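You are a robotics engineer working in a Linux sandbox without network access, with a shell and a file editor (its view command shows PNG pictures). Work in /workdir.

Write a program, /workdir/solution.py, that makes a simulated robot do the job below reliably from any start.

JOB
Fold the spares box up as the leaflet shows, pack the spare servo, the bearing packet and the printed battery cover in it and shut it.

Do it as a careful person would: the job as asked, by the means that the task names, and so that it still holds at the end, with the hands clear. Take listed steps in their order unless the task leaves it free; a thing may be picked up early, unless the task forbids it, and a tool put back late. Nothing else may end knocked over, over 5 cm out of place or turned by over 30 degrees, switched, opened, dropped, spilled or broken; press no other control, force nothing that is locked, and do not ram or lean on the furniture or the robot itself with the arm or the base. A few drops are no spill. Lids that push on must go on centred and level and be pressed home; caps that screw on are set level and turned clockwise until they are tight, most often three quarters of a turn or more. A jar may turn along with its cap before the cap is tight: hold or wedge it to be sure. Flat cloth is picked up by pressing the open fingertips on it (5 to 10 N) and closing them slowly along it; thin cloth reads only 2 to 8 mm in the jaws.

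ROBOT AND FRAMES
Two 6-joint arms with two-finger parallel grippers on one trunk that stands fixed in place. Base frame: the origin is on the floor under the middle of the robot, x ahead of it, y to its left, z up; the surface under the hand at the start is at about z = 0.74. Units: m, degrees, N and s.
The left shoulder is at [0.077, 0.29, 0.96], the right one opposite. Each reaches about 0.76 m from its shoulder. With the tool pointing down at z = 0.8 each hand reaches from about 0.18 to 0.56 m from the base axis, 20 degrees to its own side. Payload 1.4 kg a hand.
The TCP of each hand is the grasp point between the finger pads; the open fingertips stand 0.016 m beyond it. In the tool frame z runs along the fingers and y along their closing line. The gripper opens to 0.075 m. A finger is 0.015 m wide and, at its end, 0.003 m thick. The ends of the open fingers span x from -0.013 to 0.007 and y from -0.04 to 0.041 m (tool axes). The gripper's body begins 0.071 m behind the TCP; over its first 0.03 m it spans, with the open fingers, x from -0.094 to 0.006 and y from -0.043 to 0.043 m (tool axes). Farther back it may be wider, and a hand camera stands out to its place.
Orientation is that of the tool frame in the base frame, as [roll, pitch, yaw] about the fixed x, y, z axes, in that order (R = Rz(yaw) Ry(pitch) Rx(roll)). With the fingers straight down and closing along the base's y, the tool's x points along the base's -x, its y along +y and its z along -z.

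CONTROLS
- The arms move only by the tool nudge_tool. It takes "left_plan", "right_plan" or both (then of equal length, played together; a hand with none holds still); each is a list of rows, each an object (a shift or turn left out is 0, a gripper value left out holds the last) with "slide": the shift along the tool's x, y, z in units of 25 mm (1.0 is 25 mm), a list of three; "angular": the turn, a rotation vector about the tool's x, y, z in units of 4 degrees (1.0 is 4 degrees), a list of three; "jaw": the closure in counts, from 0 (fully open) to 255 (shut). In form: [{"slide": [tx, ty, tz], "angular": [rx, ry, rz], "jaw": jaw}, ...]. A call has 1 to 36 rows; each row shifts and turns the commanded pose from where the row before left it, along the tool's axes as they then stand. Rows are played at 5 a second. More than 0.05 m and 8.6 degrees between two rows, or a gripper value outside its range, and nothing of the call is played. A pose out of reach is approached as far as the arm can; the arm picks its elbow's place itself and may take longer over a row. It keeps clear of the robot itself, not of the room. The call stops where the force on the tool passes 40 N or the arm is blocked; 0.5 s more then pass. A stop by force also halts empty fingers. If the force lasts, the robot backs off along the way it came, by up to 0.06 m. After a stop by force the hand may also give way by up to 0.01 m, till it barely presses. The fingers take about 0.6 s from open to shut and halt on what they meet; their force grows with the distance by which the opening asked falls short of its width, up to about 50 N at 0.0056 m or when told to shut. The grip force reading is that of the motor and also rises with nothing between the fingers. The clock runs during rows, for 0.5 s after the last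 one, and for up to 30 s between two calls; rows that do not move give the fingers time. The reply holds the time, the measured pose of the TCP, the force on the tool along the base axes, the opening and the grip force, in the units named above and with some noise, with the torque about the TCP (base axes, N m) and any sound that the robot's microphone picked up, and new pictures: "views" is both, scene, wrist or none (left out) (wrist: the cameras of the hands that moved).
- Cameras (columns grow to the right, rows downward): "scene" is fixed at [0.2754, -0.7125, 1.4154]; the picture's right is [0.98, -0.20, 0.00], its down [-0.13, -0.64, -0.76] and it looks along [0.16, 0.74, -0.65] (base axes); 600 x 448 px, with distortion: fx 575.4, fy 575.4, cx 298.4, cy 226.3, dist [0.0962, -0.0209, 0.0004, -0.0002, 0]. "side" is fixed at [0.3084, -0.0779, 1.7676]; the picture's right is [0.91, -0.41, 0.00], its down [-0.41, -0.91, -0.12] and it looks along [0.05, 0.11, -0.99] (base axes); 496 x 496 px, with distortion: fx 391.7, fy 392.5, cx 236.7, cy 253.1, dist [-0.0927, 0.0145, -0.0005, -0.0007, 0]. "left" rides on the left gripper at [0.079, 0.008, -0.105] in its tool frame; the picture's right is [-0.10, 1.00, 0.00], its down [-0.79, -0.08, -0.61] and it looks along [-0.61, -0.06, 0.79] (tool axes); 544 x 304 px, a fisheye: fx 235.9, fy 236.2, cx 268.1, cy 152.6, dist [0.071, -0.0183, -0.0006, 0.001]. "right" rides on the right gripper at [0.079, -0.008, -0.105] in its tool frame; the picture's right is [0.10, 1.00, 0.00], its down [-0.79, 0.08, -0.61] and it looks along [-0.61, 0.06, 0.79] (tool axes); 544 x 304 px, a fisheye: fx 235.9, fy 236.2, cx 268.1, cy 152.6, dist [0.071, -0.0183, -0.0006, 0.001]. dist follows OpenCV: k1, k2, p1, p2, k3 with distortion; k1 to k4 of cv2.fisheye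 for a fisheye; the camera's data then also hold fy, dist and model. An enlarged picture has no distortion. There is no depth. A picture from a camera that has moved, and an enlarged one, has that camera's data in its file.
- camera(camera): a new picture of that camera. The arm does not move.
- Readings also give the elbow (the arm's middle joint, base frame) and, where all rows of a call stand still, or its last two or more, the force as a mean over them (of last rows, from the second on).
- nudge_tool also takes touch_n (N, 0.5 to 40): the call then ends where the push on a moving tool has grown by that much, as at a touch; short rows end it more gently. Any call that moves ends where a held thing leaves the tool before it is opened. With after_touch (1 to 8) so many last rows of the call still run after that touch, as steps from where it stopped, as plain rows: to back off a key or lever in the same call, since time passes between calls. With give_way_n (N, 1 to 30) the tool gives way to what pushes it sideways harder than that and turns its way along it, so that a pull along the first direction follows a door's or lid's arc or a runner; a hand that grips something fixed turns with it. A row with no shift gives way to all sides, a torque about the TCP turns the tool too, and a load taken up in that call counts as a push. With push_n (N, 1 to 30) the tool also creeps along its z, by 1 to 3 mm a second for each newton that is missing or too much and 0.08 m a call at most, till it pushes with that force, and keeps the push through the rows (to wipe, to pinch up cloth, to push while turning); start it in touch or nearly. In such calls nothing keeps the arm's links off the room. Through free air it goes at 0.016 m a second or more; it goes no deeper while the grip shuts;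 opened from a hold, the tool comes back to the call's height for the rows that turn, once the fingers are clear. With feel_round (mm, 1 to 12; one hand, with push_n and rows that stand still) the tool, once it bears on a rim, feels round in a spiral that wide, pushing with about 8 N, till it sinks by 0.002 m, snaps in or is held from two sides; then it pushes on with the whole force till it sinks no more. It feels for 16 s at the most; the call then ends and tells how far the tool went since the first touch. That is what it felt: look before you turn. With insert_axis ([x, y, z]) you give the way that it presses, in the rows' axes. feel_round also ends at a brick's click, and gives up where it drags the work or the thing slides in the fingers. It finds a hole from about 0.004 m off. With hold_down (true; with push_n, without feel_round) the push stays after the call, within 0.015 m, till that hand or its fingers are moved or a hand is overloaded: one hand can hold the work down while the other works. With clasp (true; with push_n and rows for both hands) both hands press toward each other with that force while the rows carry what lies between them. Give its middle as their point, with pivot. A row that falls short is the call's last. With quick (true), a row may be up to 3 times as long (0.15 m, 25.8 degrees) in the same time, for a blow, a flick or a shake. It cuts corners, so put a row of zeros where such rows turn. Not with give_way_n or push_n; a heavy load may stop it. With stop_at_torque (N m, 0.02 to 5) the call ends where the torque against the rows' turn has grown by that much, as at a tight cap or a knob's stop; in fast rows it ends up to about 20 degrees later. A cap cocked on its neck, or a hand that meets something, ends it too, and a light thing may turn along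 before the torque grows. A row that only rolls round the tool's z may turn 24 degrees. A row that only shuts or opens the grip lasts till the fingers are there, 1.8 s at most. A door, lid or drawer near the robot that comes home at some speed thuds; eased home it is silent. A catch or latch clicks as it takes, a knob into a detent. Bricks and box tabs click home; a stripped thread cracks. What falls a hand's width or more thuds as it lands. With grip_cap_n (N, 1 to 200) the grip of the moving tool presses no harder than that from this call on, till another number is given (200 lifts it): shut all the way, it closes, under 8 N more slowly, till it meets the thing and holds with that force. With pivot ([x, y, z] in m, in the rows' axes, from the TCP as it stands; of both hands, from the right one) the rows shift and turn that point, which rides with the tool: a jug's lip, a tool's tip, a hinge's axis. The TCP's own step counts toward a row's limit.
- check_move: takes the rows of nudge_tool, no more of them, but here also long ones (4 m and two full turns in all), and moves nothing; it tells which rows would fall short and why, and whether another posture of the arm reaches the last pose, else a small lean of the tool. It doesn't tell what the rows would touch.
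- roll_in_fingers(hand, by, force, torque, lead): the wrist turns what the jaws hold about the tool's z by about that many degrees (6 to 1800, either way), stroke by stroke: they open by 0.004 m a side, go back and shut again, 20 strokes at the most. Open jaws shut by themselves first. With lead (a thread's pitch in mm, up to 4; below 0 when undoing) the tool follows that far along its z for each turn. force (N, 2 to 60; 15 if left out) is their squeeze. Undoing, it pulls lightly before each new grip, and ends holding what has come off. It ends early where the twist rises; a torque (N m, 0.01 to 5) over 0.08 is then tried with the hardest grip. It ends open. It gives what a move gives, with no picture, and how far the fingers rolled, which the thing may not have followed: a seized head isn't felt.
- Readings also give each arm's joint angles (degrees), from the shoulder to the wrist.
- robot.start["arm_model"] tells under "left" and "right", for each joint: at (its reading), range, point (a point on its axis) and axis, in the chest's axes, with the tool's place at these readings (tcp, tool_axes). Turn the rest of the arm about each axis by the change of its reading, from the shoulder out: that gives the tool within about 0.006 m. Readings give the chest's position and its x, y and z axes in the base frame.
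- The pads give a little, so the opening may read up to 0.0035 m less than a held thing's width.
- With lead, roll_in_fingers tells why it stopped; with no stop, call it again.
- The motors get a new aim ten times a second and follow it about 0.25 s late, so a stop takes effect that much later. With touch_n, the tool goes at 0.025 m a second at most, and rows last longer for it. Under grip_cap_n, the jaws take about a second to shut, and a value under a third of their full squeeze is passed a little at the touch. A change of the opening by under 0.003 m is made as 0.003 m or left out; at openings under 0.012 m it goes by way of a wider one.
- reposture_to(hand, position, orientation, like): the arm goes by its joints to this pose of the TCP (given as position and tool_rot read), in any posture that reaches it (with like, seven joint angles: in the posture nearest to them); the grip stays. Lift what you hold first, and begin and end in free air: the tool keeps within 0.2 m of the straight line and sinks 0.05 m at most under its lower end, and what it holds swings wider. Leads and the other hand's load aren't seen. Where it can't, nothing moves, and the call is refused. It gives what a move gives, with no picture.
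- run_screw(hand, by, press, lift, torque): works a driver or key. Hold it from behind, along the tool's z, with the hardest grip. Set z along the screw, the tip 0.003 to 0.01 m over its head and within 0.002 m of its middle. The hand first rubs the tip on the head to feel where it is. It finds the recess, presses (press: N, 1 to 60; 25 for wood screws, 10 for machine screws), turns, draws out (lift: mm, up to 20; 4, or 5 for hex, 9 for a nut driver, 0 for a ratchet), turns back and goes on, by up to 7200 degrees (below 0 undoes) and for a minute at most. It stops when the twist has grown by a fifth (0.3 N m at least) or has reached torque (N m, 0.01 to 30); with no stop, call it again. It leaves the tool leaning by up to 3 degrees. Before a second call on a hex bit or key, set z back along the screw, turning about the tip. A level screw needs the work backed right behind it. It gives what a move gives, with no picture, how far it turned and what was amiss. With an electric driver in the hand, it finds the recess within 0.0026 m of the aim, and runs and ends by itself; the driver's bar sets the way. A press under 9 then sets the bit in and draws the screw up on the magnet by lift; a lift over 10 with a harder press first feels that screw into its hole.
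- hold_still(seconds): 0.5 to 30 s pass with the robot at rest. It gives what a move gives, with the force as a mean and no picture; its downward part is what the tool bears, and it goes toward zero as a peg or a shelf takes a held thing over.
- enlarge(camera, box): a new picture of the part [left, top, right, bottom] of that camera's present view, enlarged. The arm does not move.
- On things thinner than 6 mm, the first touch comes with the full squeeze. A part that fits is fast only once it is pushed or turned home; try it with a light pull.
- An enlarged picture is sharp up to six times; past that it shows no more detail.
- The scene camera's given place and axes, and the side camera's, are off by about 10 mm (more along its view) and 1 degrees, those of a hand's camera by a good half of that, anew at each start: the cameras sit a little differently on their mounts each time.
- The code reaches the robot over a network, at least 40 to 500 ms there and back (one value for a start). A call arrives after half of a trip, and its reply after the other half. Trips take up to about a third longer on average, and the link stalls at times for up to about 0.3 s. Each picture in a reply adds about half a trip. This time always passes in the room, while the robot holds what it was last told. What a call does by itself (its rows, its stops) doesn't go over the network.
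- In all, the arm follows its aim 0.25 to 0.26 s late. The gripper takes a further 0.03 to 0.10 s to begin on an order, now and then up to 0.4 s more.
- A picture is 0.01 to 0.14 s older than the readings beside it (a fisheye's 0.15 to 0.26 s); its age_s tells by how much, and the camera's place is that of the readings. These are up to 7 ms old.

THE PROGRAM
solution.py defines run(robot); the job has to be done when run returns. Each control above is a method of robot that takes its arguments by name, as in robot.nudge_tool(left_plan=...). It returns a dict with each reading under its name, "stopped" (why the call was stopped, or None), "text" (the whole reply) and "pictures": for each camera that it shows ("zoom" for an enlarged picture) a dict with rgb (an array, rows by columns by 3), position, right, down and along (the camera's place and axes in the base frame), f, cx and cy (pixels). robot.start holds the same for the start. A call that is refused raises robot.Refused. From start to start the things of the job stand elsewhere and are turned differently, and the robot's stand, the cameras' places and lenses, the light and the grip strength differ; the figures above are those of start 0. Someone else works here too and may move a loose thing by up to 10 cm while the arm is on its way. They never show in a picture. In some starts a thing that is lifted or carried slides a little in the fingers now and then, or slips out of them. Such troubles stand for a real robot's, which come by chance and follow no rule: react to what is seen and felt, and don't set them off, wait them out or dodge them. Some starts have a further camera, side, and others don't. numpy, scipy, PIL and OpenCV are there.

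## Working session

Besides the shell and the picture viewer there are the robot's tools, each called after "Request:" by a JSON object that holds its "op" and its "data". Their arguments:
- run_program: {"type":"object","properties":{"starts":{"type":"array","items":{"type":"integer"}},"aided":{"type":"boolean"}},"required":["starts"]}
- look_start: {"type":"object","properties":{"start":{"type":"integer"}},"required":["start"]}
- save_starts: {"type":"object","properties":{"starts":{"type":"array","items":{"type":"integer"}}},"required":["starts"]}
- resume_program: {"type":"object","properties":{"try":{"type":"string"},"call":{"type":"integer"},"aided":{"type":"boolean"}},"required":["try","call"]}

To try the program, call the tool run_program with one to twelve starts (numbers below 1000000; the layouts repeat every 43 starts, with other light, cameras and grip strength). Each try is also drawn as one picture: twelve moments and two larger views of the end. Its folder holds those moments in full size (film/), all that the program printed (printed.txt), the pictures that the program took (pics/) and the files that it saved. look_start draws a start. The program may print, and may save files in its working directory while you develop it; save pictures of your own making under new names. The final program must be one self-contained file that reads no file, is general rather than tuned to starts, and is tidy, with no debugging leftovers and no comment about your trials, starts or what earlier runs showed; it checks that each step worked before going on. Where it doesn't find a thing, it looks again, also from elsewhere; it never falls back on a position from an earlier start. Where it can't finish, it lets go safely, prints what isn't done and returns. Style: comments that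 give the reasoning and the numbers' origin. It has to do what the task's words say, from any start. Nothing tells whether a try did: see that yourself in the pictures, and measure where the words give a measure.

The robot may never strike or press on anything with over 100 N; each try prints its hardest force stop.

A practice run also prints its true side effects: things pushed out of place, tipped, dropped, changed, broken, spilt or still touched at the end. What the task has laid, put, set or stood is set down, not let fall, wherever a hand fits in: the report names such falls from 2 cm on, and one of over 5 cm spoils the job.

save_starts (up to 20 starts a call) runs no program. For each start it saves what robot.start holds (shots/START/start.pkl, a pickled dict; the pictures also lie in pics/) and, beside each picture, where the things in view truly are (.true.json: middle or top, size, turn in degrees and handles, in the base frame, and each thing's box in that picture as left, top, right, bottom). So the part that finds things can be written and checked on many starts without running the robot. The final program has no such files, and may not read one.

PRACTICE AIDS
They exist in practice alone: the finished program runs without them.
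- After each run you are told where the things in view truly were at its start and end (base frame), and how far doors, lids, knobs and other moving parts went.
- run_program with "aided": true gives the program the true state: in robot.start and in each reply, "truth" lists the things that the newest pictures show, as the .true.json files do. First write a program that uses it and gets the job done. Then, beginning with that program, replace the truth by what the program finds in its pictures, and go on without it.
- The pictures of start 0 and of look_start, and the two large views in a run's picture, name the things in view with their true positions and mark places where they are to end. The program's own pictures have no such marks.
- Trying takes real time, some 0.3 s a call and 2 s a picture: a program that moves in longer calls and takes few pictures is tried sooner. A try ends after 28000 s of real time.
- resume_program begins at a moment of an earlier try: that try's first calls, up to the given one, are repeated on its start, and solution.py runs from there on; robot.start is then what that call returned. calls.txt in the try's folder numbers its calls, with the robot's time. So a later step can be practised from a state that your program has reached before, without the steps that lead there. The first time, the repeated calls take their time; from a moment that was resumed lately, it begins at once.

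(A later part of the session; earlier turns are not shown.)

```bash
cd /workdir; cat src/d_job.py src/z_dev.py dev/x17.py
```

```text
# --------------------------------------------------------------------- items

class Packer(Worker):
    """Finds, shifts and packs the items."""

    def arm_for(self, M):
        return self.left if M[1, 3] > self.line else self.right

    def room_for(self, item):
        """The cells in which nothing stands but this item."""
        others = [outline for other in self.items if other is not item for outline in other.outlines(other.pose)]
        return self.unblocked & ~BENCH.grow(BENCH.draw(others), 4)

    def grip_on(self, M, turn):
        """The pose of the nearer hand on an item that lies at M, its wrist least rolled."""
        facing = self.arm_for(M).facing(M[:3, 3])
        yaw = (yaw_of(M) + turn - facing + 90) % 180 - 90 + facing
        return pose(Rz(yaw) @ DOWN, (*M[:2, 3], TABLE + 5))

    def finger_places(self, item, M, turn):
        """What the fingers, 16 mm wider than the item, take up at the height of its top."""
        return [laid(self.grip_on(M, turn), oblong(28, 7, -7, s * (item.widths[turn] / 2 + 11))) for s in (1, -1)]

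    def pointing(self, arm, points, back=0):
        """Poses, as upright as the arm allows, whose fingers point at the points from `back` mm."""
        for tilt in (0, 15, -15, 28, -28, 38, 48):
            R = Rz(arm.facing(points[0])) @ Ry(-tilt) @ DOWN
            poses = [pose(R, point - R[:, 2] * back) for point in points]
            if all(self.reaches(arm, M) for M in poses):
                return poses
        raise Stopped('out of reach')

    def find(self, item):
        """Looks at an item from close by, and all over the table where it is not seen there."""
        for ahead in (0, 50, None):
            arm = self.arm_for(item.pose)
            self.park(self.other(arm))
            pictures = self.view_from({arm: self.pointing(arm, [item.pose[:3, 3]], 125)[0]})
            near = np.linalg.norm(BENCH.points - item.pose[:2, 3], axis=2) < 150
            if locate(item, self.mark_card(pictures), near, 0.5):
                self.told(item)
                return arm
            if ahead is not None:
                locate(item, self.mark_card(self.survey(ahead)), BENCH.grow(self.table, 30))
        raise Failed(f'the {item.name} was not found')

    def spot(self, arm, item, yaws, regions, spare):
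        """A near pose to which an item can be brought in a straight line and from which it can be
        taken up again, or None. Each of the regions is worth a detour of 60 mm over the next."""
        taken = BENCH.grow(~self.room_for(item), spare)
        grips = BENCH.draw([place for other in self.items if other is not item
                            for place in self.finger_places(other, other.pose, other.turn)])
        here = item.outlines(item.pose)[0]
        blocked = ~BENCH.grow(self.unblocked | BENCH.draw([here]), 12)
        # Nearer than 240 mm a turned hand meets the robot's stand; 450 mm is an upright hand's reach.
        handy = (BENCH.points[..., 0] > 240) & (np.linalg.norm(BENCH.points - arm.points[0, :2], axis=2) < 450)
        choices = []
        for rank, region in enumerate(regions):
            barred = BENCH.grow(taken | grips | ~region | ~self.table, 4)
            for place in BENCH.points[::2, ::2][(handy & ~BENCH.grow(barred, 15))[::2, ::2]]:
                choices.append((np.linalg.norm(place - item.pose[:2, 3]) + 60 * rank, place, barred))
        for (_, place, barred), yaw in product(sorted(choices, key=lambda choice: choice[0]), yaws):
            M = on_table(*place, yaw)
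            if self.arm_for(M) is arm and not BENCH.meets(barred, item.outlines(M)) \
                    and not BENCH.meets(taken, self.finger_places(item, M, item.turn)) \
                    and not BENCH.meets(blocked, [np.r_[here, item.outlines(M)[0]]]):
                return M
        return None

    def draw(self, arm, item):
        """Slides an item that can't be gripped where it lies, under a fingertip, to where it can."""
        away = ~BENCH.draw([laid(item.pose, oblong(4, 4))])
        bare = ~BENCH.draw([laid(self.box @ M, PANELS[name][3]) for name, M in fold(self.angles).items()])
        goal = self.spot(arm, item, [yaw_of(item.pose)], [away & bare, away], 6)
        if goal is None:
            raise Failed(f'the {item.name} could not be reached')
        self.note(f'draw {item.name} {item.pose[:2, 3]} -> {goal[:2, 3]}')
        ends = [apply(M, (0, 0, item.size[2])) for M in (item.pose, goal)]
        self.slide({arm: self.pointing(arm, np.linspace(*ends, 5))}, 7)
        item.pose = goal

    def take(self, item, turns):
        """Grips an item in one of the given ways. Returns the arm and the way, or None twice if
        the item turns out to lie in the box."""
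        for _ in range(5):
            arm = self.find(item)
            if self.is_packed(item):
                return None, None
            ways = [turn for turn in turns
                    if not BENCH.meets(~self.room_for(item), self.finger_places(item, item.pose, turn))
                    and self.reaches(arm, self.grip_on(item.pose, turn))]
            if ways and arm is self.arm_for(item.pose):
                break
            if not ways:
                self.draw(arm, item)
        else:
            raise Failed(f'the {item.name} could not be reached')
        grip = self.grip_on(item.pose, ways[0])
        self.travel({arm: [Way(raised(grip, z), item.widths[ways[0]] + 16) for z in (70, 30)]}, rest=1, grip_cap_n=200)
        self.move({arm: [grip]}, step=5, rest=1)
        self.move({arm: [Way(width=0)]}, rest=5, grip_cap_n=15)
        self.note('grip', arm)
        if arm.width < 15:
            raise Stopped('the grip has missed')
        return arm, ways[0]

    def bring(self, arm, goal, height):
        """Carries what a hand holds to the goal, over things `height` mm high, and sets it down."""
        over = [pose(M[:3, :3], (*M[:2, 3], TABLE + height + 15)) for M in (arm.aim, goal)]
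        # Half way the hand faces straight out, so that the wrist never turns the long way round.
        between = (over[0][:3, 3] + over[1][:3, 3]) / 2
        if np.linalg.norm(gap(*over)[3:]) > 100 or arm.solve(over[1], arm.aim_q)[0][5] * arm.aim_q[5] < -2500:
            over.insert(1, pose(Rz(arm.facing(between)) @ DOWN, between))
        over[-1] = goal @ pose(p=(0, 0, -(over[-1][2, 3] - goal[2, 3])))
        try:
            self.move({arm: over[:1]}, step=12)
            self.move({arm: over[1:]}, rest=1)
            self.move({arm: [goal @ pose(p=(0, 0, -12))]}, step=8)
            self.move({arm: [goal]}, step=3, rest=1)
        except Stopped:
            if arm.width > 15:           # still held: it is set down where the hand is
                with suppress(Stopped):
                    self.move({arm: [pose(arm.aim[:3, :3], (*arm.aim[:2, 3], goal[2, 3]))]}, step=3, touch_n=8)
            raise
        self.note('set down', arm)
        self.move({arm: [Way(width=arm.width + 7)]}, rest=3)
        self.move({arm: [goal @ pose(p=(0, 0, -90))]}, step=12)

    def shift(self, item, *regions):
        """Moves an item to the nearest place in the first of the regions that has one."""
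        arm, turn = self.take(item, item.widths)
        if arm:
            goal = self.spot(arm, item, (0, 90), regions, 0)
            goal = item.pose if goal is None else goal
            self.note(f'shift {item.name} {item.pose[:2, 3]} -> {goal[:2, 3]}')
            self.bring(arm, self.grip_on(goal, turn), 19)
            item.pose = goal
            self.find(item)

    def is_packed(self, item):
        u, v, _ = apply(inv(self.box), item.pose[:3, 3])
        return self.angles['inner'] > 70 and abs(u) < 50 and abs(v) < 75

    def pack(self, item):
        """Lays an item into the box. Beside a wall the hand leans 10 degrees, to clear it."""
        arm, _ = self.take(item, [item.turn])
        if arm:
            lean = 10 * np.sign(item.slot)
            goal = self.box @ tips(3, item.slot, 6 + 0.4 * abs(lean), Rx(lean) @ Rz(-item.turn * arm.side) @ DOWN)
            self.bring(arm, goal, 64)
            item.pose = self.box @ pose(p=(3, item.slot, 0))
            self.find(item)


# ----------------------------------------------------------------------- job

class Job(Folder, Packer):

    def attempt(self, what, done, action, check=None, tries=3):
        """Repeats an action, and the look that checks it, till it is done."""
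        for _ in range(tries):
            if done():
                return
            try:
                action()
            except Stopped:
                self.back_off()
            if check:
                check()
        if not done():
            raise Failed(what)

    def choose_line(self):
        """Maps the table and chooses the y along which the box is folded: the hands need 160 mm
        on each side of it, and the items 70 mm more."""
        pictures, missing = [], self.items
        around = np.linalg.norm(BENCH.points - self.box[:2, 3], axis=2) < 360
        for ahead in (0, 50, -30):
            pictures += self.mark_card(self.survey(ahead))
            missing = [item for item in self.items if not locate(item, pictures, around, 0.62)]
            if not missing:
                break
        else:
            raise Failed(f'the {missing[0].name} was not found')
        self.table = free_table(pictures, self.box, self.items)
        x, y = np.moveaxis(BENCH.points, 2, 0)
        taken = y[~self.table & (x > 330) & (x < 560)]
        self.line = min(range(-80, 21, 5), key=lambda line: np.sum(np.abs(taken - line + 4) < 226) + abs(line))
        beside = np.abs(y[0] - self.line) < 220
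        edge = np.percentile(x[:, 0][self.table[:, beside].argmax(0)], 70)
        self.unblocked = self.table | (x < edge + 12)
        # The card's own sweep, the fingers at the sides and wings, and the hand under the flap.
        self.needed = BENCH.draw([oblong(*size, x, self.line + v) for *size, x, v in (
            (550, 292, 385, 0), (60, 320, 347, 0), (50, 300, 485, 0), (150, 205, 555, -102))])

    def clear(self, area, *regions):
        """Moves the items that are in an area into one of the regions; True if there were any."""

        def out(item):
            outlines = item.outlines(item.pose)
            return self.is_packed(item) or not BENCH.meets(area, outlines) \
                or any(not BENCH.meets(~region, outlines) for region in regions)

        in_the_way = [item for item in self.items if not out(item)]
        for item in in_the_way:
            self.attempt(f'the {item.name} is in the way', lambda: out(item), lambda: self.shift(item, *regions), tries=4)
        if in_the_way:
            self.park()
            self.look()
        return bool(in_the_way)

    def place_box(self, x):
        """Brings the box onto the line, square to the robot, with no item in the way."""
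        goal = on_table(x, self.line, 0)

        def placed():
            off = gap(self.box, goal)
            return abs(off[0]) < 10 and abs(off[1]) < 14 and abs(off[5]) < 4

        def slide():
            if max(self.angles['left side'], self.angles['right side']) > 60:
                return self.carry(goal)
            # Items in the blank's path are moved aside or, for want of room, ride on its middle.
            path = BENCH.grow(BENCH.draw([outline for M in route(self.box, goal) for outline in blank_outlines(M)]), 5)
            deck = BENCH.draw([laid(self.box, oblong(250, 170, 105))])
            self.clear(path, ~path & ~self.needed, ~path, deck)
            riders = {item: inv(self.box) @ item.pose for item in self.items if BENCH.meets(deck, item.outlines(item.pose))}
            self.drag(route(self.box, goal))
            for item, M in riders.items():
                item.pose = self.box @ M

        self.attempt('the box could not be put straight', placed, slide, self.look, 4)
        self.clear(self.needed, ~self.needed)

    def crease(self, x, action, least, expected, u=0):
        """Folds with the box at x till the creases stand at {name: least degrees}. The action
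        is expected to leave {name: degrees}; all of those are then measured."""

        def act():
            self.place_box(x)
            action()
            self.angles.update(expected)

        self.attempt(f'the {" and ".join(least)} did not stay folded',
                     lambda: all(self.angles[name] >= angle for name, angle in least.items()),
                     act, lambda: self.look(*expected, u=u))

    def fold_box(self):
        left, right = self.arms
        for arm in (right, left):
            side, front, back = (f'{arm.name} {part}' for part in ('side', 'front ear', 'back ear'))
            self.crease(335, lambda: self.fold_side(arm), {side: 74}, {side: 84, front: -30, back: -30})
        self.save('sides')
        for arm, end, action in ((left, 'back', self.fold_back_ear), (right, 'back', self.fold_back_ear),
                                 (right, 'front', self.fold_front_ear), (left, 'front', self.fold_front_ear)):
            ear = f'{arm.name} {end} ear'
            self.crease(335 if end == 'back' else 374, lambda: action(arm), {ear: 78}, {ear: 89, arm.name + ' side': 80})
        self.save('ears')
        self.crease(378, self.crease_front, {'front': 22}, {'front': 35, 'left side': 84, 'right side': 84}, -40)
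        self.save('tipped')
        self.crease(378, lambda: self.roll_front(right), {'front': 80, 'inner': 75},
                    {'front': 90, 'top': 90, 'inner': 90, 'left side': 90, 'right side': 90}, -20)
        for arm in self.arms:
            if self.clicks < 2:          # each of the two tabs clicks as it goes home
                self.seat_tabs(arm)
                self.park(arm)
        self.save('front')
        # Flap and wings are creased while the lid still lies on the table, which backs it.
        self.crease(295, lambda: self.crease_flap(right), {'flap': 30}, {'flap': 45}, 170)
        self.save('flap')
        for arm in (right, left):
            wing = arm.name + ' wing'
            self.crease(295, lambda: self.fold_wing(arm), {wing: 84}, {wing: 93}, 150)
        self.save('wings')
        # The box is now narrow and may come nearer to the middle, where both hands reach into it.
        self.line -= np.clip(self.line, -40, 40)
        self.needed = BENCH.draw([oblong(400, 210, 400, self.line)])
        self.crease(378, self.crease_back, {'back': 22}, {'back': 30}, 60)
        self.save('open')

    def pack_box(self):
        for item in self.items:
            self.attempt(f'the {item.name} is not in the box', lambda: self.is_packed(item),
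                         lambda: self.pack(item), tries=4)
        self.park()
        self.look('back', u=20)
        self.save('packed')

    def shut_box(self):

        def shut():
            self.swing_lid(self.right)
            self.tuck_flap(self.left)

        self.crease(378, shut, {'back': 80, 'lid': 80}, {'back': 88, 'lid': 91, 'flap': 85})
        self.save('shut')

# ---- dev harness
import builtins, pickle, time, traceback
np.set_printoptions(precision=1, suppress=True, linewidth=200)
_log=open('log.txt','a')
def print(*a,**k): builtins.print(*a,**k,file=_log); _log.flush()
SHORT={'left side':'Ls','right side':'Rs','left front ear':'Lfe','right front ear':'Rfe','left back ear':'Lbe','right back ear':'Rbe','front wall':'fr','wall top':'top','inner wall':'in','back wall':'bk','lid':'lid','left lid wing':'Lw','right lid wing':'Rw','lid flap':'fl'}
NAME={'front wall':'front','wall top':'top','inner wall':'inner','back wall':'back','left lid wing':'left wing','right lid wing':'right wing','lid flap':'flap'}
_row=Arm.row
def _checked(self,target,wrench,o):
    q,miss=self.solve(target,self.aim_q); w=self.__dict__.setdefault('worst',[0,180])
    w[0]=max(w[0],miss); w[1]=min(w[1],q[2]); return _row(self,target,wrench,o)
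Arm.row=_checked
SHOTS=[]; JOB=[]
_pinit=Picture.__init__
def _rec(self,data,arm=None):
    _pinit(self,data,arm)
    if arm and JOB:
        j=JOB[0]; SHOTS.append(dict(data=data,arm=arm.name,q=arm.q,reading=arm.reading,width=arm.width,call=j.calls,tag=j.__dict__.get('tag'),truth=dict(j.truth),fresh=set(j.fresh),box=j.box,angles=dict(j.angles),X=j.X))
Picture.__init__=_rec
class Dev(Job):
    calls=0; X=np.eye(4); quiet=()
    def call(self,control,**k):
        r=super().call(control,**k); self.calls+=1; self.absorb(r)
        for a in self.arms:
            w=a.__dict__.pop('worst',None)
            if w and (w[0]>1.5 or w[1]<36): print(f'   REACH {self.calls} {a.name} miss {w[0]:.0f} elbow {w[1]:.0f} q{a.q.round()}')
        ex=[l for l in r.get('text','').split('\n') if not l.startswith(('t:','left_','right_','chest','left joints','right joints','stops so far','stopped'))]
        if (ex and control not in('enlarge','camera','check_move')) or r.get('stopped'): print('   NOTE',self.calls,(r.get('stopped') or '')[:90],' '.join(ex).replace('approached as far as the arm can','')[:150])
        return r
    def absorb(self,r):
        if 'truth' in r:
            self.fresh=set()
            for t in r['truth'] or []: self.truth[t['name']]=t; self.fresh.add(t['name'])
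    def true_box(self):
        t=self.truth['spares box']; yaw=t['yaw']+90
        s=self.truth.get('spares box right side') or self.truth.get('spares box left side')
        for n,sg in (('right',-1),('left',1)):
            if f'spares box {n} side' in self.fresh:
                a=vec(self.truth[f'spares box {n} side']['axis'])*sg; y2=np.degrees(np.arctan2(a[1],a[0])); yaw=(yaw+y2)/2 if abs(yaw-y2)<2 else yaw; break
        return self.X@on_table(t['centre'][0]*1e3,t['centre'][1]*1e3,yaw)
    def true_angles(self):
        return {NAME.get(n[11:],n[11:]):t['now'] for n,t in self.truth.items() if n.startswith('spares box ') and 'now' in t}
    def cheat(self): self.box=self.true_box(); self.angles={**self.angles,**self.true_angles()}
    def measure(self,pictures,names):
        self.note('LOOK'); self.cheat()
    def told(self,item):
        n={'battery cover':'printed battery cover','servo':'spare servo'}.get(item.name,item.name); t=self.truth.get(n)
        if t:
            T=self.X@on_table(*vec(t['centre'][:2])*1e3,t['yaw']+(90 if n[0]=='p' else 0)); d=gap(T,item.pose)
            print(f"{self.calls} {item.name.split()[-1]} {item.pose[:2,3].round()} {yaw_of(item.pose):.0f} s{item.score:.2f} e{d[:2].round()}{(d[5]+90)%180-90:.0f}"+(f" t{t['tilt']}" if t['tilt']>5 else ''))
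    def tell(self,tag,arm):
        t=self.true_angles()
        if 'flap' not in t: return
        M=fold(t)['flap']; P,Q=(apply(inv(self.true_box())@arm.now,(0,s*arm.width/2,0)) for s in (-1,1)); p=apply(inv(M),P)
        self.note(f"{tag} r{p[0]-232.5:.0f} off{-p[2]:.0f} end{apply(M,(279,0,0))[[0,2]].round()} P{P[[0,2]].round()} Q{Q[[0,2]].round()}")
    def back_off(self): print('   BACK OFF',[l.split(', in ')[-1] for l in traceback.format_exc().split('\n') if ', in ' in l][-3:-1],traceback.format_exc().strip().split('\n')[-1][19:50]); super().back_off()
    def note(self,tag,*arms):
        s=f'{self.calls} {tag}'; self.tag=tag; B=self.box
        if 'spares box' in self.truth:
            B=self.true_box(); t=self.truth['spares box']; last=self.__dict__.setdefault('last',{})
            for n,e in sorted(self.truth.items()):
                if n.startswith('spares') and n[11:] in SHORT and n in self.fresh and abs(e['now']-last.get(n,0))>(0.7 if abs(e['now'])<5 else 2.5):
                    s+=f" {SHORT[n[11:]]}{e['now']:.0f}"; last[n]=e['now']
            d=gap(self.box,B)[[0,1,5]]
            if np.abs(d).max()>1.9: s+=f" db{d.round()}"
            if t['tilt']>1: s+=f" t{t['tilt']}"
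        for a in arms:
            M=inv(B)@a.now; lag=gap(a.now,a.aim)[:3]
            s+=f" |{a.name[0].upper()}{M[:3,3].round()}"+(f" lag{lag.round()}" if np.abs(lag).max()>4 else '')+f" w{a.width:.0f} F{a.force.round()}"
        print(s)
    def snap(self,where=(0,0,30),half=110,cam='scene'):
        c=Picture(self.cams[cam]); u,v=c.pixels(apply(inv(c.pose),apply(self.box,where))); H,W=c.rgb.shape[:2]; hv=half*H/W
        u=np.clip(u,half,W-half); v=np.clip(v,hv,H-hv)
        self.call('enlarge',camera=cam,box=[int(u-half),int(v-hv),int(u+half),int(v+hv)])
    def save(self,tag):
        d={k:v for k,v in self.__dict__.items() if k not in('robot','left','right','arms','reply')}
        d['items']=[i.__dict__ for i in self.items]
        pickle.dump((d,self.left.__dict__,self.right.__dict__),open(f'ck_{tag}.pkl','wb'))
        print(f'== {tag} {self.calls} t={self.reply.get("t")}')
def begin(robot,ck=None):
    if ck is None:
        j=Dev(robot); j.truth={}; j.fresh=set(); j.absorb(robot.start); j.cams=dict(robot.start['pictures']); JOB.append(j); return j
    d,l,r=pickle.load(open(ck,'rb')); j=Dev.__new__(Dev); j.__dict__.update(d); j.items=list_items(); [i.__dict__.update(e) for i,e in zip(j.items,d['items'])]; j.robot=robot; j.reply=robot.start
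    j.left,j.right=Arm.__new__(Arm),Arm.__new__(Arm); j.left.__dict__.update(l); j.right.__dict__.update(r); j.arms=(j.left,j.right)
    j.absorb(robot.start); JOB.append(j)
    for c in ('left','right','side','scene'):
        if c in j.cams: j.call('camera',camera=c)
    j.calls=d['calls']+len(j.cams); j.note('resumed')
    return j
def run(robot):
    t0=time.time()
    try: experiment(robot)
    except Failed as e: print('FAILED',e)
    except Exception: print(traceback.format_exc())
    print('real',round(time.time()-t0))
    if SHOTS: pickle.dump((SHOTS,[a.__dict__ for a in JOB[0].arms]),open('dump.pkl','wb'))
def experiment(robot):
    j=begin(robot); j.learn_arms(); j.X=j.box@inv(j.true_box()); j.choose_line(); print('line',j.line)
    for it in j.items: j.told(it)
    j.save('cal'); j.place_box(335); j.save('placed')
    j.fold_box(); j.pack_box(); j.shut_box(); j.call('hold_still',seconds=10); j.look(); print('DONE')
```

```bash
cd /workdir; for s in 2 13; do echo "--- $s"; sed -n '/== packed/,$p' runs/072_start$s/log.txt | cut -c1-190 | head -42; done
```

```text
--- 2
== packed 381 t=894.7
383 held |L[-67. -57.  41.] lag[-0. -1.  5.] w0 F[-0.  2.  1.]
386 chain bk74 lid5 db[-0.  5.  3.] |R[103. -70. 143.] lag[-5.  2.  2.] w0 F[ 4.  1. -2.] |L[-68. -59.  41.] lag[-1. -1.  5.] w0 F[-0.  2.  1.]
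387 over bk90 lid56 db[-1.  5.  3.] |R[ -4. -64. 105.] lag[-0.  2.  7.] w0 F[ 4. -0. -1.] |L[-67. -59.  41.] lag[-1. -1.  5.] w0 F[-1.  2.  0.]
389 down lid60 db[-1.  5.  3.] |R[ -7. -64.  99.] lag[-1.  2.  8.] w0 F[ 3.  0. -0.]
391 touch r28 off6 end[-84.  97.] P[-69. 109.] Q[-43. 133.] fl48 db[-1.  5.  2.]
394 backed r28 off6 end[-84.  89.] P[-69. 102.] Q[-43. 126.] lid64 db[-1.  5.  2.]
395 31 75 r25 off4 end[-78.  69.] P[-65.  86.] Q[-39. 110.] bk87 lid71 fl64 db[-1.  6.  2.]
396 31 92 r25 off4 end[-67.  59.] P[-60.  79.] Q[-33. 103.] fl80 db[-0.  6.  2.]
397 30 103 r24 off3 end[-63.  56.] P[-56.  77.] Q[-29. 101.] fl87 db[1. 6. 3.]
398 27 106 r25 off3 end[-63.  56.] P[-57.  77.] Q[-33.  99.] db[4. 4. 4.]
399 23 101 r22 off4 end[-63.  56.] P[-56.  80.] Q[-37.  99.] db[6. 3. 6.]
401 on lid r21 off4 end[-64.  55.] P[-56.  79.] Q[-37.  99.] db[7. 2. 5.]
402 released r35 off58 end[-87.  63.] P[-109.  118.] Q[-89. 137.] lid76 fl49 db[14.  8.  1.]
403 pressed r19 off76 end[-96.  38.] P[-109.  118.] Q[-89. 137.] bk90 lid87 fl33 db[14.  8.  1.]
408 LOOK db[14.  7.  2.]
412 wall bk6 Lw94 Ls89 db[  2.   6. -10.] t60 |L[-9. 86. 28.] lag[-8. -7. -4.] w0 F[ 5. -0.  3.]
416 LOOK Rw76 db[  0. -13. -12.]
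420 wall bk14 lid40 |R[ -0. -85.  21.] w1 F[-3. -3.  1.]
424 LOOK
426 held |L[-66. -56.  40.] lag[-0. -2.  6.] w0 F[-1.  2.  1.]
429 chain bk58 lid60 fl45 |R[ 45. -59. 143.] lag[-10.   1.  -4.] w0 F[ 4. -1. -1.] |L[-66. -58.  41.] lag[-0. -0.  5.] w0 F[-1.  1.  1.]
430 over bk68 lid80 Rw57 |R[ -1. -58. 106.] lag[-1.  1.  6.] w0 F[0. 0. 1.] |L[-66. -57.  40.] lag[1. 0. 6.] w0 F[-2.  2.  0.]
432 down Rw53 |R[ -3. -58. 102.] lag[-2.  1.  5.] w0 F[1. 0. 0.]
434 touch r48 off10 end[-65.  94.] P[-69. 104.] Q[-43. 129.] lid83
437 backed r62 off-9 end[-45. 110.] P[-57.  97.] Q[-30. 121.] bk63 lid76 fl61 Rw68 db[-11.  -0.  -3.]
438 31 75 r63 off4 end[-35.  95.] P[-50.  87.] Q[-24. 112.] fl84 db[-12.   1.  -3.]
439 31 92 r59 off14 end[-23.  87.] P[-42.  83.] Q[-15. 108.] fl102 db[-13.   1.  -3.]
440 30 103 r70 off17 end[-5. 97.] P[-30.  83.] Q[ -4. 108.] lid67 fl117 Rw73 db[-13.   1.  -3.]
441 27 106 r69 off15 end[-4. 97.] P[-27.  83.] Q[ -3. 106.] bk60 db[-14.  -0.  -3.]
442 23 101 r143 off-25 end[ 63. 133.] P[-13.  69.] Q[ 6. 87.] bk41 lid48 Rw76 db[-30.   4.  -7.]
444 on lid r5 off-93 end[ 58. 170.] P[59. 68.] Q[76. 87.] lid54 fl65 Rbe88 db[-90.  23. -31.]
445 released r85 off-72 end[ 57. 170.] P[ -7. 119.] Q[ 10. 137.] db[-90.  23. -31.]
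446 pressed r78 off-65 end[ 46. 169.] P[ -6. 119.] Q[ 11. 137.] db[-91.  24. -32.]
451 LOOK db[-95.  30. -36.]
455 wall bk0 Lw81 lid64 |L[21. 84. 33.] lag[-16.  13.  -9.] w1 F[ 1. -1. 10.]
459 LOOK db[-23. -17.  -1.]
463 wall bk7 Lbe88 |R[ -1. -86.  21.] w1 F[0. 0. 3.]
467 LOOK db[ 1. -2. -0.]
469 held |L[-66. -57.  40.] lag[-1. -0.  6.] w0 F[-3.  2. -0.]
472 chain bk51 lid72 db[-6. 19.  7.] |R[ 31. -81. 135.] w0 F[ 3. -1. -1.] |L[-66. -70.  40.] lag[-2.  1.  6.] w0 F[-1.  1.  1.]
473 over bk12 db[-7. 24.  7.] |R[ -9. -83. 104.] lag[3. 1. 8.] w0 F[-2.  1. -1.] |L[-67. -75.  40.] lag[-2.  1.  6.] w0 F[-0.  1.  1.]
--- 13
== packed 344 t=923.7
346 held db[ 3. -3.  2.] |L[-68. -53.  39.] lag[-3.  1.  7.] w0 F[-0.  1.  1.]
349 chain bk72 lid5 db[0. 6. 6.] t4 |R[ 97. -77. 140.] w0 F[ 4.  1. -2.] |L[-69. -59.  39.] lag[-3.  1.  7.] w0 F[-1.  1.  1.]
350 over bk90 lid56 db[-2.  6.  5.] |R[ -8. -65. 105.] lag[2. 2. 7.] w0 F[3. 0. 1.] |L[-67. -60.  38.] lag[-3.  2.  8.] w0 F[-1.  0.  0.]
352 down lid61 db[-2.  7.  5.] |R[-13. -66.  99.] lag[2. 2. 8.] w0 F[-1.  0.  0.]
354 touch r28 off6 end[-84.  88.] P[-70. 102.] Q[-44. 126.] fl54 db[-2.  7.  5.]
357 backed r28 off6 end[-83.  79.] P[-70.  93.] Q[-44. 117.] lid66 fl57 db[-2.  7.  5.]
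358 31 75 r27 off4 end[-75.  65.] P[-66.  83.] Q[-39. 106.] fl72 db[-2.  7.  4.]
359 31 92 r26 off3 end[-65.  55.] P[-59.  74.] Q[-32.  98.] bk87 lid72 fl86 db[-2.  8.  4.]
360 30 103 r26 off3 end[-64.  54.] P[-58.  74.] Q[-31.  98.] db[1. 6. 5.]
361 27 106 r27 off3 end[-66.  50.] P[-61.  69.] Q[-35.  94.] db[4. 4. 7.]
362 23 101 r19 off3 end[-70.  40.] P[-63.  67.] Q[-43.  86.] bk90 lid76 fl81 db[6. 5. 7.]
364 on lid r10 off7 end[-86.  35.] P[-67.  67.] Q[-47.  85.] lid83 fl55 Rbe90 db[11.  6.  6.]
365 released r16 off64 end[-87.  47.] P[-103.  116.] Q[-83. 134.] bk87 fl48 db[11.  7.  6.]
366 pressed r26 off69 end[-99.  44.] P[-103.  116.] Q[-83. 134.] bk90 lid87 fl22 db[11.  7.  6.]
371 LOOK db[11.  5.  7.]
375 wall bk11 Ls89 lid76 fl50 Rbe92 db[ -0. -21. -11.] |L[14. 86. 53.] lag[-30.  22. -29.] w0 F[ 4. -1. 11.]
379 LOOK db[ -2. -22.  -7.]
383 wall lid46 db[-0. -2. -0.] |R[ -4. -85.  21.] lag[4. 1. 3.] w1 F[0. 1. 3.]
387 LOOK db[ 2. -2. -0.]
389 held |L[-66. -55.  38.] lag[-0. -2.  8.] w0 F[-0.  3. -0.]
392 chain bk45 lid68 fl47 Rbe101 t7 |R[ 50. -62. 148.] lag[-23.   3. -13.] w0 F[ 6. -1.  3.] |L[-67. -57.  37.] lag[ 1. -0.  9.] w0 F[-3.  2.  0.]
393 over bk66 lid84 Rbe136 Rw137 db[-5.  3.  2.] |R[  2. -62. 103.] lag[-1.  1.  9.] w0 F[2. 0. 0.] |L[-65. -59.  36.] lag[ 3. -0. 10.] w0 F[-2.  1.  1.]
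395 down Lw137 db[-7.  1.  0.] |R[  1. -62. 101.] lag[-0.  3.  6.] w0 F[ 3. -1. -1.]
397 touch r45 off6 end[-62.  93.] P[-63.  99.] Q[-36. 123.] db[-7.  1.  0.]
400 backed r61 off-5 end[-37. 103.] P[-48.  91.] Q[-21. 116.] bk56 fl69 Rw126 db[-20.   1.  -2.]
401 31 75 r62 off6 end[-28.  90.] P[-42.  84.] Q[-16. 108.] fl88 db[-21.   1.  -2.]
402 31 92 r61 off17 end[-11.  84.] P[-32.  78.] Q[ -6. 103.] lid80 fl110 db[-21.   1.  -2.]
403 30 103 r71 off16 end[ 1. 95.] P[-23.  79.] Q[  3. 104.] lid73 fl117 Rbe128 Rw118 db[-22.   1.  -2.]
404 27 106 r70 off14 end[ 4. 94.] P[-19.  79.] Q[  5. 102.] bk52 Rbe125 db[-22.   0.  -2.]
405 23 101 r74 off-101 end[ 16. 161.] P[-23.  64.] Q[-3. 83.] lid55 fl66 Rbe92 Rw96 db[-23.   0.  -2.]
407 on lid r10 off-90 end[ 59. 160.] P[62. 63.] Q[78. 82.] bk29 Lw96 lid64 db[-97.  17. -33.]
408 released r92 off-63 end[ 58. 160.] P[ -6. 117.] Q[ 11. 135.] db[-97.  17. -33.]
409 pressed r83 off-55 end[ 43. 160.] P[ -7. 116.] Q[ 10. 135.] bk36 db[-97.  17. -33.]
414 LOOK lid50 db[-102.   23.  -37.]
418 wall bk-0 Lw82 lid62 |L[23. 86. 31.] lag[-19.  14.  -7.] w1 F[-3. -0.  9.]
422 LOOK db[-28. -13.   0.]
426 wall bk4 Lbe89 db[-0. -2. -0.] |R[ -3. -85.  20.] w1 F[-1. -2.  1.]
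430 LOOK db[-2. -2.  0.]
432 held |L[-65. -55.  37.] lag[-2. -2.  9.] w0 F[-1.  2.  0.]
435 chain db[5. 5. 5.] |R[ 13. -65. 132.] w0 F[ 4.  1. -2.] |L[-74. -55.  37.] lag[-2. -2.  9.] w0 F[-0.  2.  0.]
436 over db[5. 5. 5.] |R[-19. -66.  97.] lag[ 5.  5. 15.] w0 F[ 2. -0. -0.] |L[-74. -55.  37.] lag[-3. -2.  9.] w0 F[-1.  1.  0.]
```

```bash
cd /workdir; for s in 4 6 19; do echo "--- $s"; sed -n '/== packed/,$p' runs/072_start$s/log.txt | cut -c1-170 | head -22; done
```

```text
--- 4
== packed 362 t=852.8
364 held |L[-66. -59.  44.] w0 F[-1.  1.  0.]
367 chain bk74 lid5 db[-2.  4.  1.] |R[106. -67. 142.] w0 F[ 1.  1. -1.] |L[-65. -63.  44.] w0 F[-1.  1.  1.]
368 over bk90 lid52 db[-2.  4.  1.] |R[ -1. -66. 109.] w0 F[ 3. -0. -1.] |L[-64. -63.  44.] w0 F[-1.  2.  1.]
370 down lid57 db[-2.  4.  1.] |R[ -4. -65. 104.] w0 F[ 3. -1. -0.]
372 touch r31 off5 end[-82. 105.] P[-69. 114.] Q[-42. 138.] fl48 db[-2.  4.  1.]
375 backed r31 off5 end[-82.  96.] P[-69. 107.] Q[-42. 131.] lid62 db[-2.  4.  1.]
376 31 75 r29 off2 end[-77.  77.] P[-64.  90.] Q[-37. 114.] bk86 lid69 fl62 db[-2.  5.  0.]
377 31 92 r29 off2 end[-67.  67.] P[-58.  82.] Q[-31. 106.] fl79 db[-1.  6.  0.]
378 30 103 r28 off0 end[-57.  62.] P[-51.  79.] Q[-24. 103.] fl94 db[-1.  6. -1.]
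379 27 106 r26 off-0 end[-51.  58.] P[-46.  77.] Q[-22. 100.] fl102 db[-1.  6. -1.]
380 23 101 r20 off1 end[-52.  45.] P[-50.  71.] Q[-30.  90.] lid75 db[ 0.  6. -1.]
382 on lid r16 off2 end[-56.  41.] P[-53.  71.] Q[-33.  90.] fl96 db[ 3.  6. -1.]
383 released r-28 off57 end[-56.  40.] P[-99. 123.] Q[-79. 142.] db[ 3.  6. -2.]
384 pressed r-67 off49 end[-55.   8.] P[-99. 123.] Q[-79. 141.] lid92 fl88 db[ 3.  6. -2.]
389 LOOK db[ 3.  6. -2.]
== shut 389 t=922.7
392 LOOK
DONE
real 1490
--- 6
== packed 345 t=862.1
347 held |L[-65. -57.  44.] w0 F[-1.  1.  0.]
350 chain bk74 lid4 db[2. 3. 3.] t2 |R[101. -68. 144.] lag[-5.  2.  1.] w0 F[ 2. -0. -2.] |L[-70. -57.  44.] w0 F[-0.  1.  1.]
351 over bk90 lid54 db[-2.  4.  1.] |R[ -1. -64. 108.] lag[-0.  2.  4.] w0 F[ 3. -2. -0.] |L[-64. -60.  44.] w0 F[-0.  0.  0.]
353 down lid58 db[-2.  4.  1.] |R[ -5. -64. 103.] lag[-1.  2.  4.] w0 F[3. 0. 0.]
355 touch r31 off6 end[-83. 103.] P[-70. 113.] Q[-43. 137.] fl48 db[-2.  4.  1.]
358 backed r30 off6 end[-83.  95.] P[-70. 106.] Q[-43. 130.] lid63 db[-2.  4.  1.]
359 31 75 r29 off3 end[-75.  74.] P[-64.  88.] Q[-37. 112.] bk87 lid67 fl69 db[-2.  4.  1.]
360 31 92 r28 off2 end[-67.  65.] P[-58.  82.] Q[-31. 105.] lid70 fl80 db[-1.  5.  0.]
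361 30 103 r26 off1 end[-55.  61.] P[-49.  81.] Q[-23. 105.] fl97 db[-1.  5.  0.]
362 27 106 r25 off1 end[-50.  58.] P[-46.  79.] Q[-22. 102.] fl104 db[-1.  5.  0.]
363 23 101 r19 off2 end[-48.  45.] P[-49.  73.] Q[-28.  92.] lid75 db[-1.  5.  0.]
365 on lid r12 off3 end[-56.  38.] P[-53.  72.] Q[-33.  91.] lid79 fl96 db[ 5.  4. -2.]
366 released r-29 off57 end[-56.  37.] P[-101.  120.] Q[-81. 139.] db[ 5.  4. -2.]
367 pressed r-66 off51 end[-55.   5.] P[-101.  120.] Q[-81. 139.] lid94 fl86 db[ 5.  4. -2.]
372 LOOK db[ 5.  4. -2.]
== shut 372 t=935.2
375 LOOK
DONE
real 1504
--- 19
== packed 426 t=1014.7
428 held |L[-68. -56.  43.] w0 F[-1.  2.  0.]
431 chain bk72 lid5 db[1. 5. 4.] t3 |R[100. -72. 140.] lag[-2.  2.  4.] w0 F[ 1.  0. -2.] |L[-71. -59.  43.] w0 F[-1.  2.  0.]
432 over bk90 lid56 db[-0.  5.  3.] |R[ -6. -65. 105.] lag[1. 2. 6.] w0 F[ 4. -2.  0.] |L[-69. -60.  43.] w0 F[-2.  2.  2.]
434 down lid60 db[-0.  5.  3.] |R[-10. -65. 100.] lag[0. 2. 7.] w0 F[ 3. -0. -1.]
436 touch r31 off7 end[-85. 101.] P[-72. 111.] Q[-45. 135.] fl44 db[-0.  5.  3.]
439 backed r30 off6 end[-84.  91.] P[-72. 103.] Q[-45. 127.] lid63 fl50 db[-0.  5.  3.]
440 31 75 r28 off5 end[-79.  72.] P[-69.  88.] Q[-42. 111.] lid67 fl65 db[-0.  5.  3.]
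441 31 92 r27 off4 end[-68.  62.] P[-61.  80.] Q[-34. 104.] fl82 db[-0.  5.  2.]
442 30 103 r29 off2 end[-53.  63.] P[-50.  80.] Q[-24. 104.] bk87 fl100 db[-1.  5.  2.]
443 27 106 r27 off2 end[-49.  58.] P[-48.  78.] Q[-23. 100.] fl105 db[-1.  5.  2.]
444 23 101 r20 off3 end[-48.  45.] P[-50.  71.] Q[-30.  90.] lid75 db[-1.  6.  2.]
446 on lid r12 off4 end[-55.  37.] P[-54.  71.] Q[-34.  90.] lid80 fl95 db[4. 5. 1.]
447 released r-33 off55 end[-56.  36.] P[-99. 122.] Q[-78. 141.] db[4. 5. 1.]
448 pressed r-66 off49 end[-55.   7.] P[-99. 122.] Q[-79. 140.] lid93 fl87 db[4. 5. 1.]
453 LOOK db[4. 5. 1.]
== shut 453 t=1089.1
456 LOOK
DONE
real 1733
```

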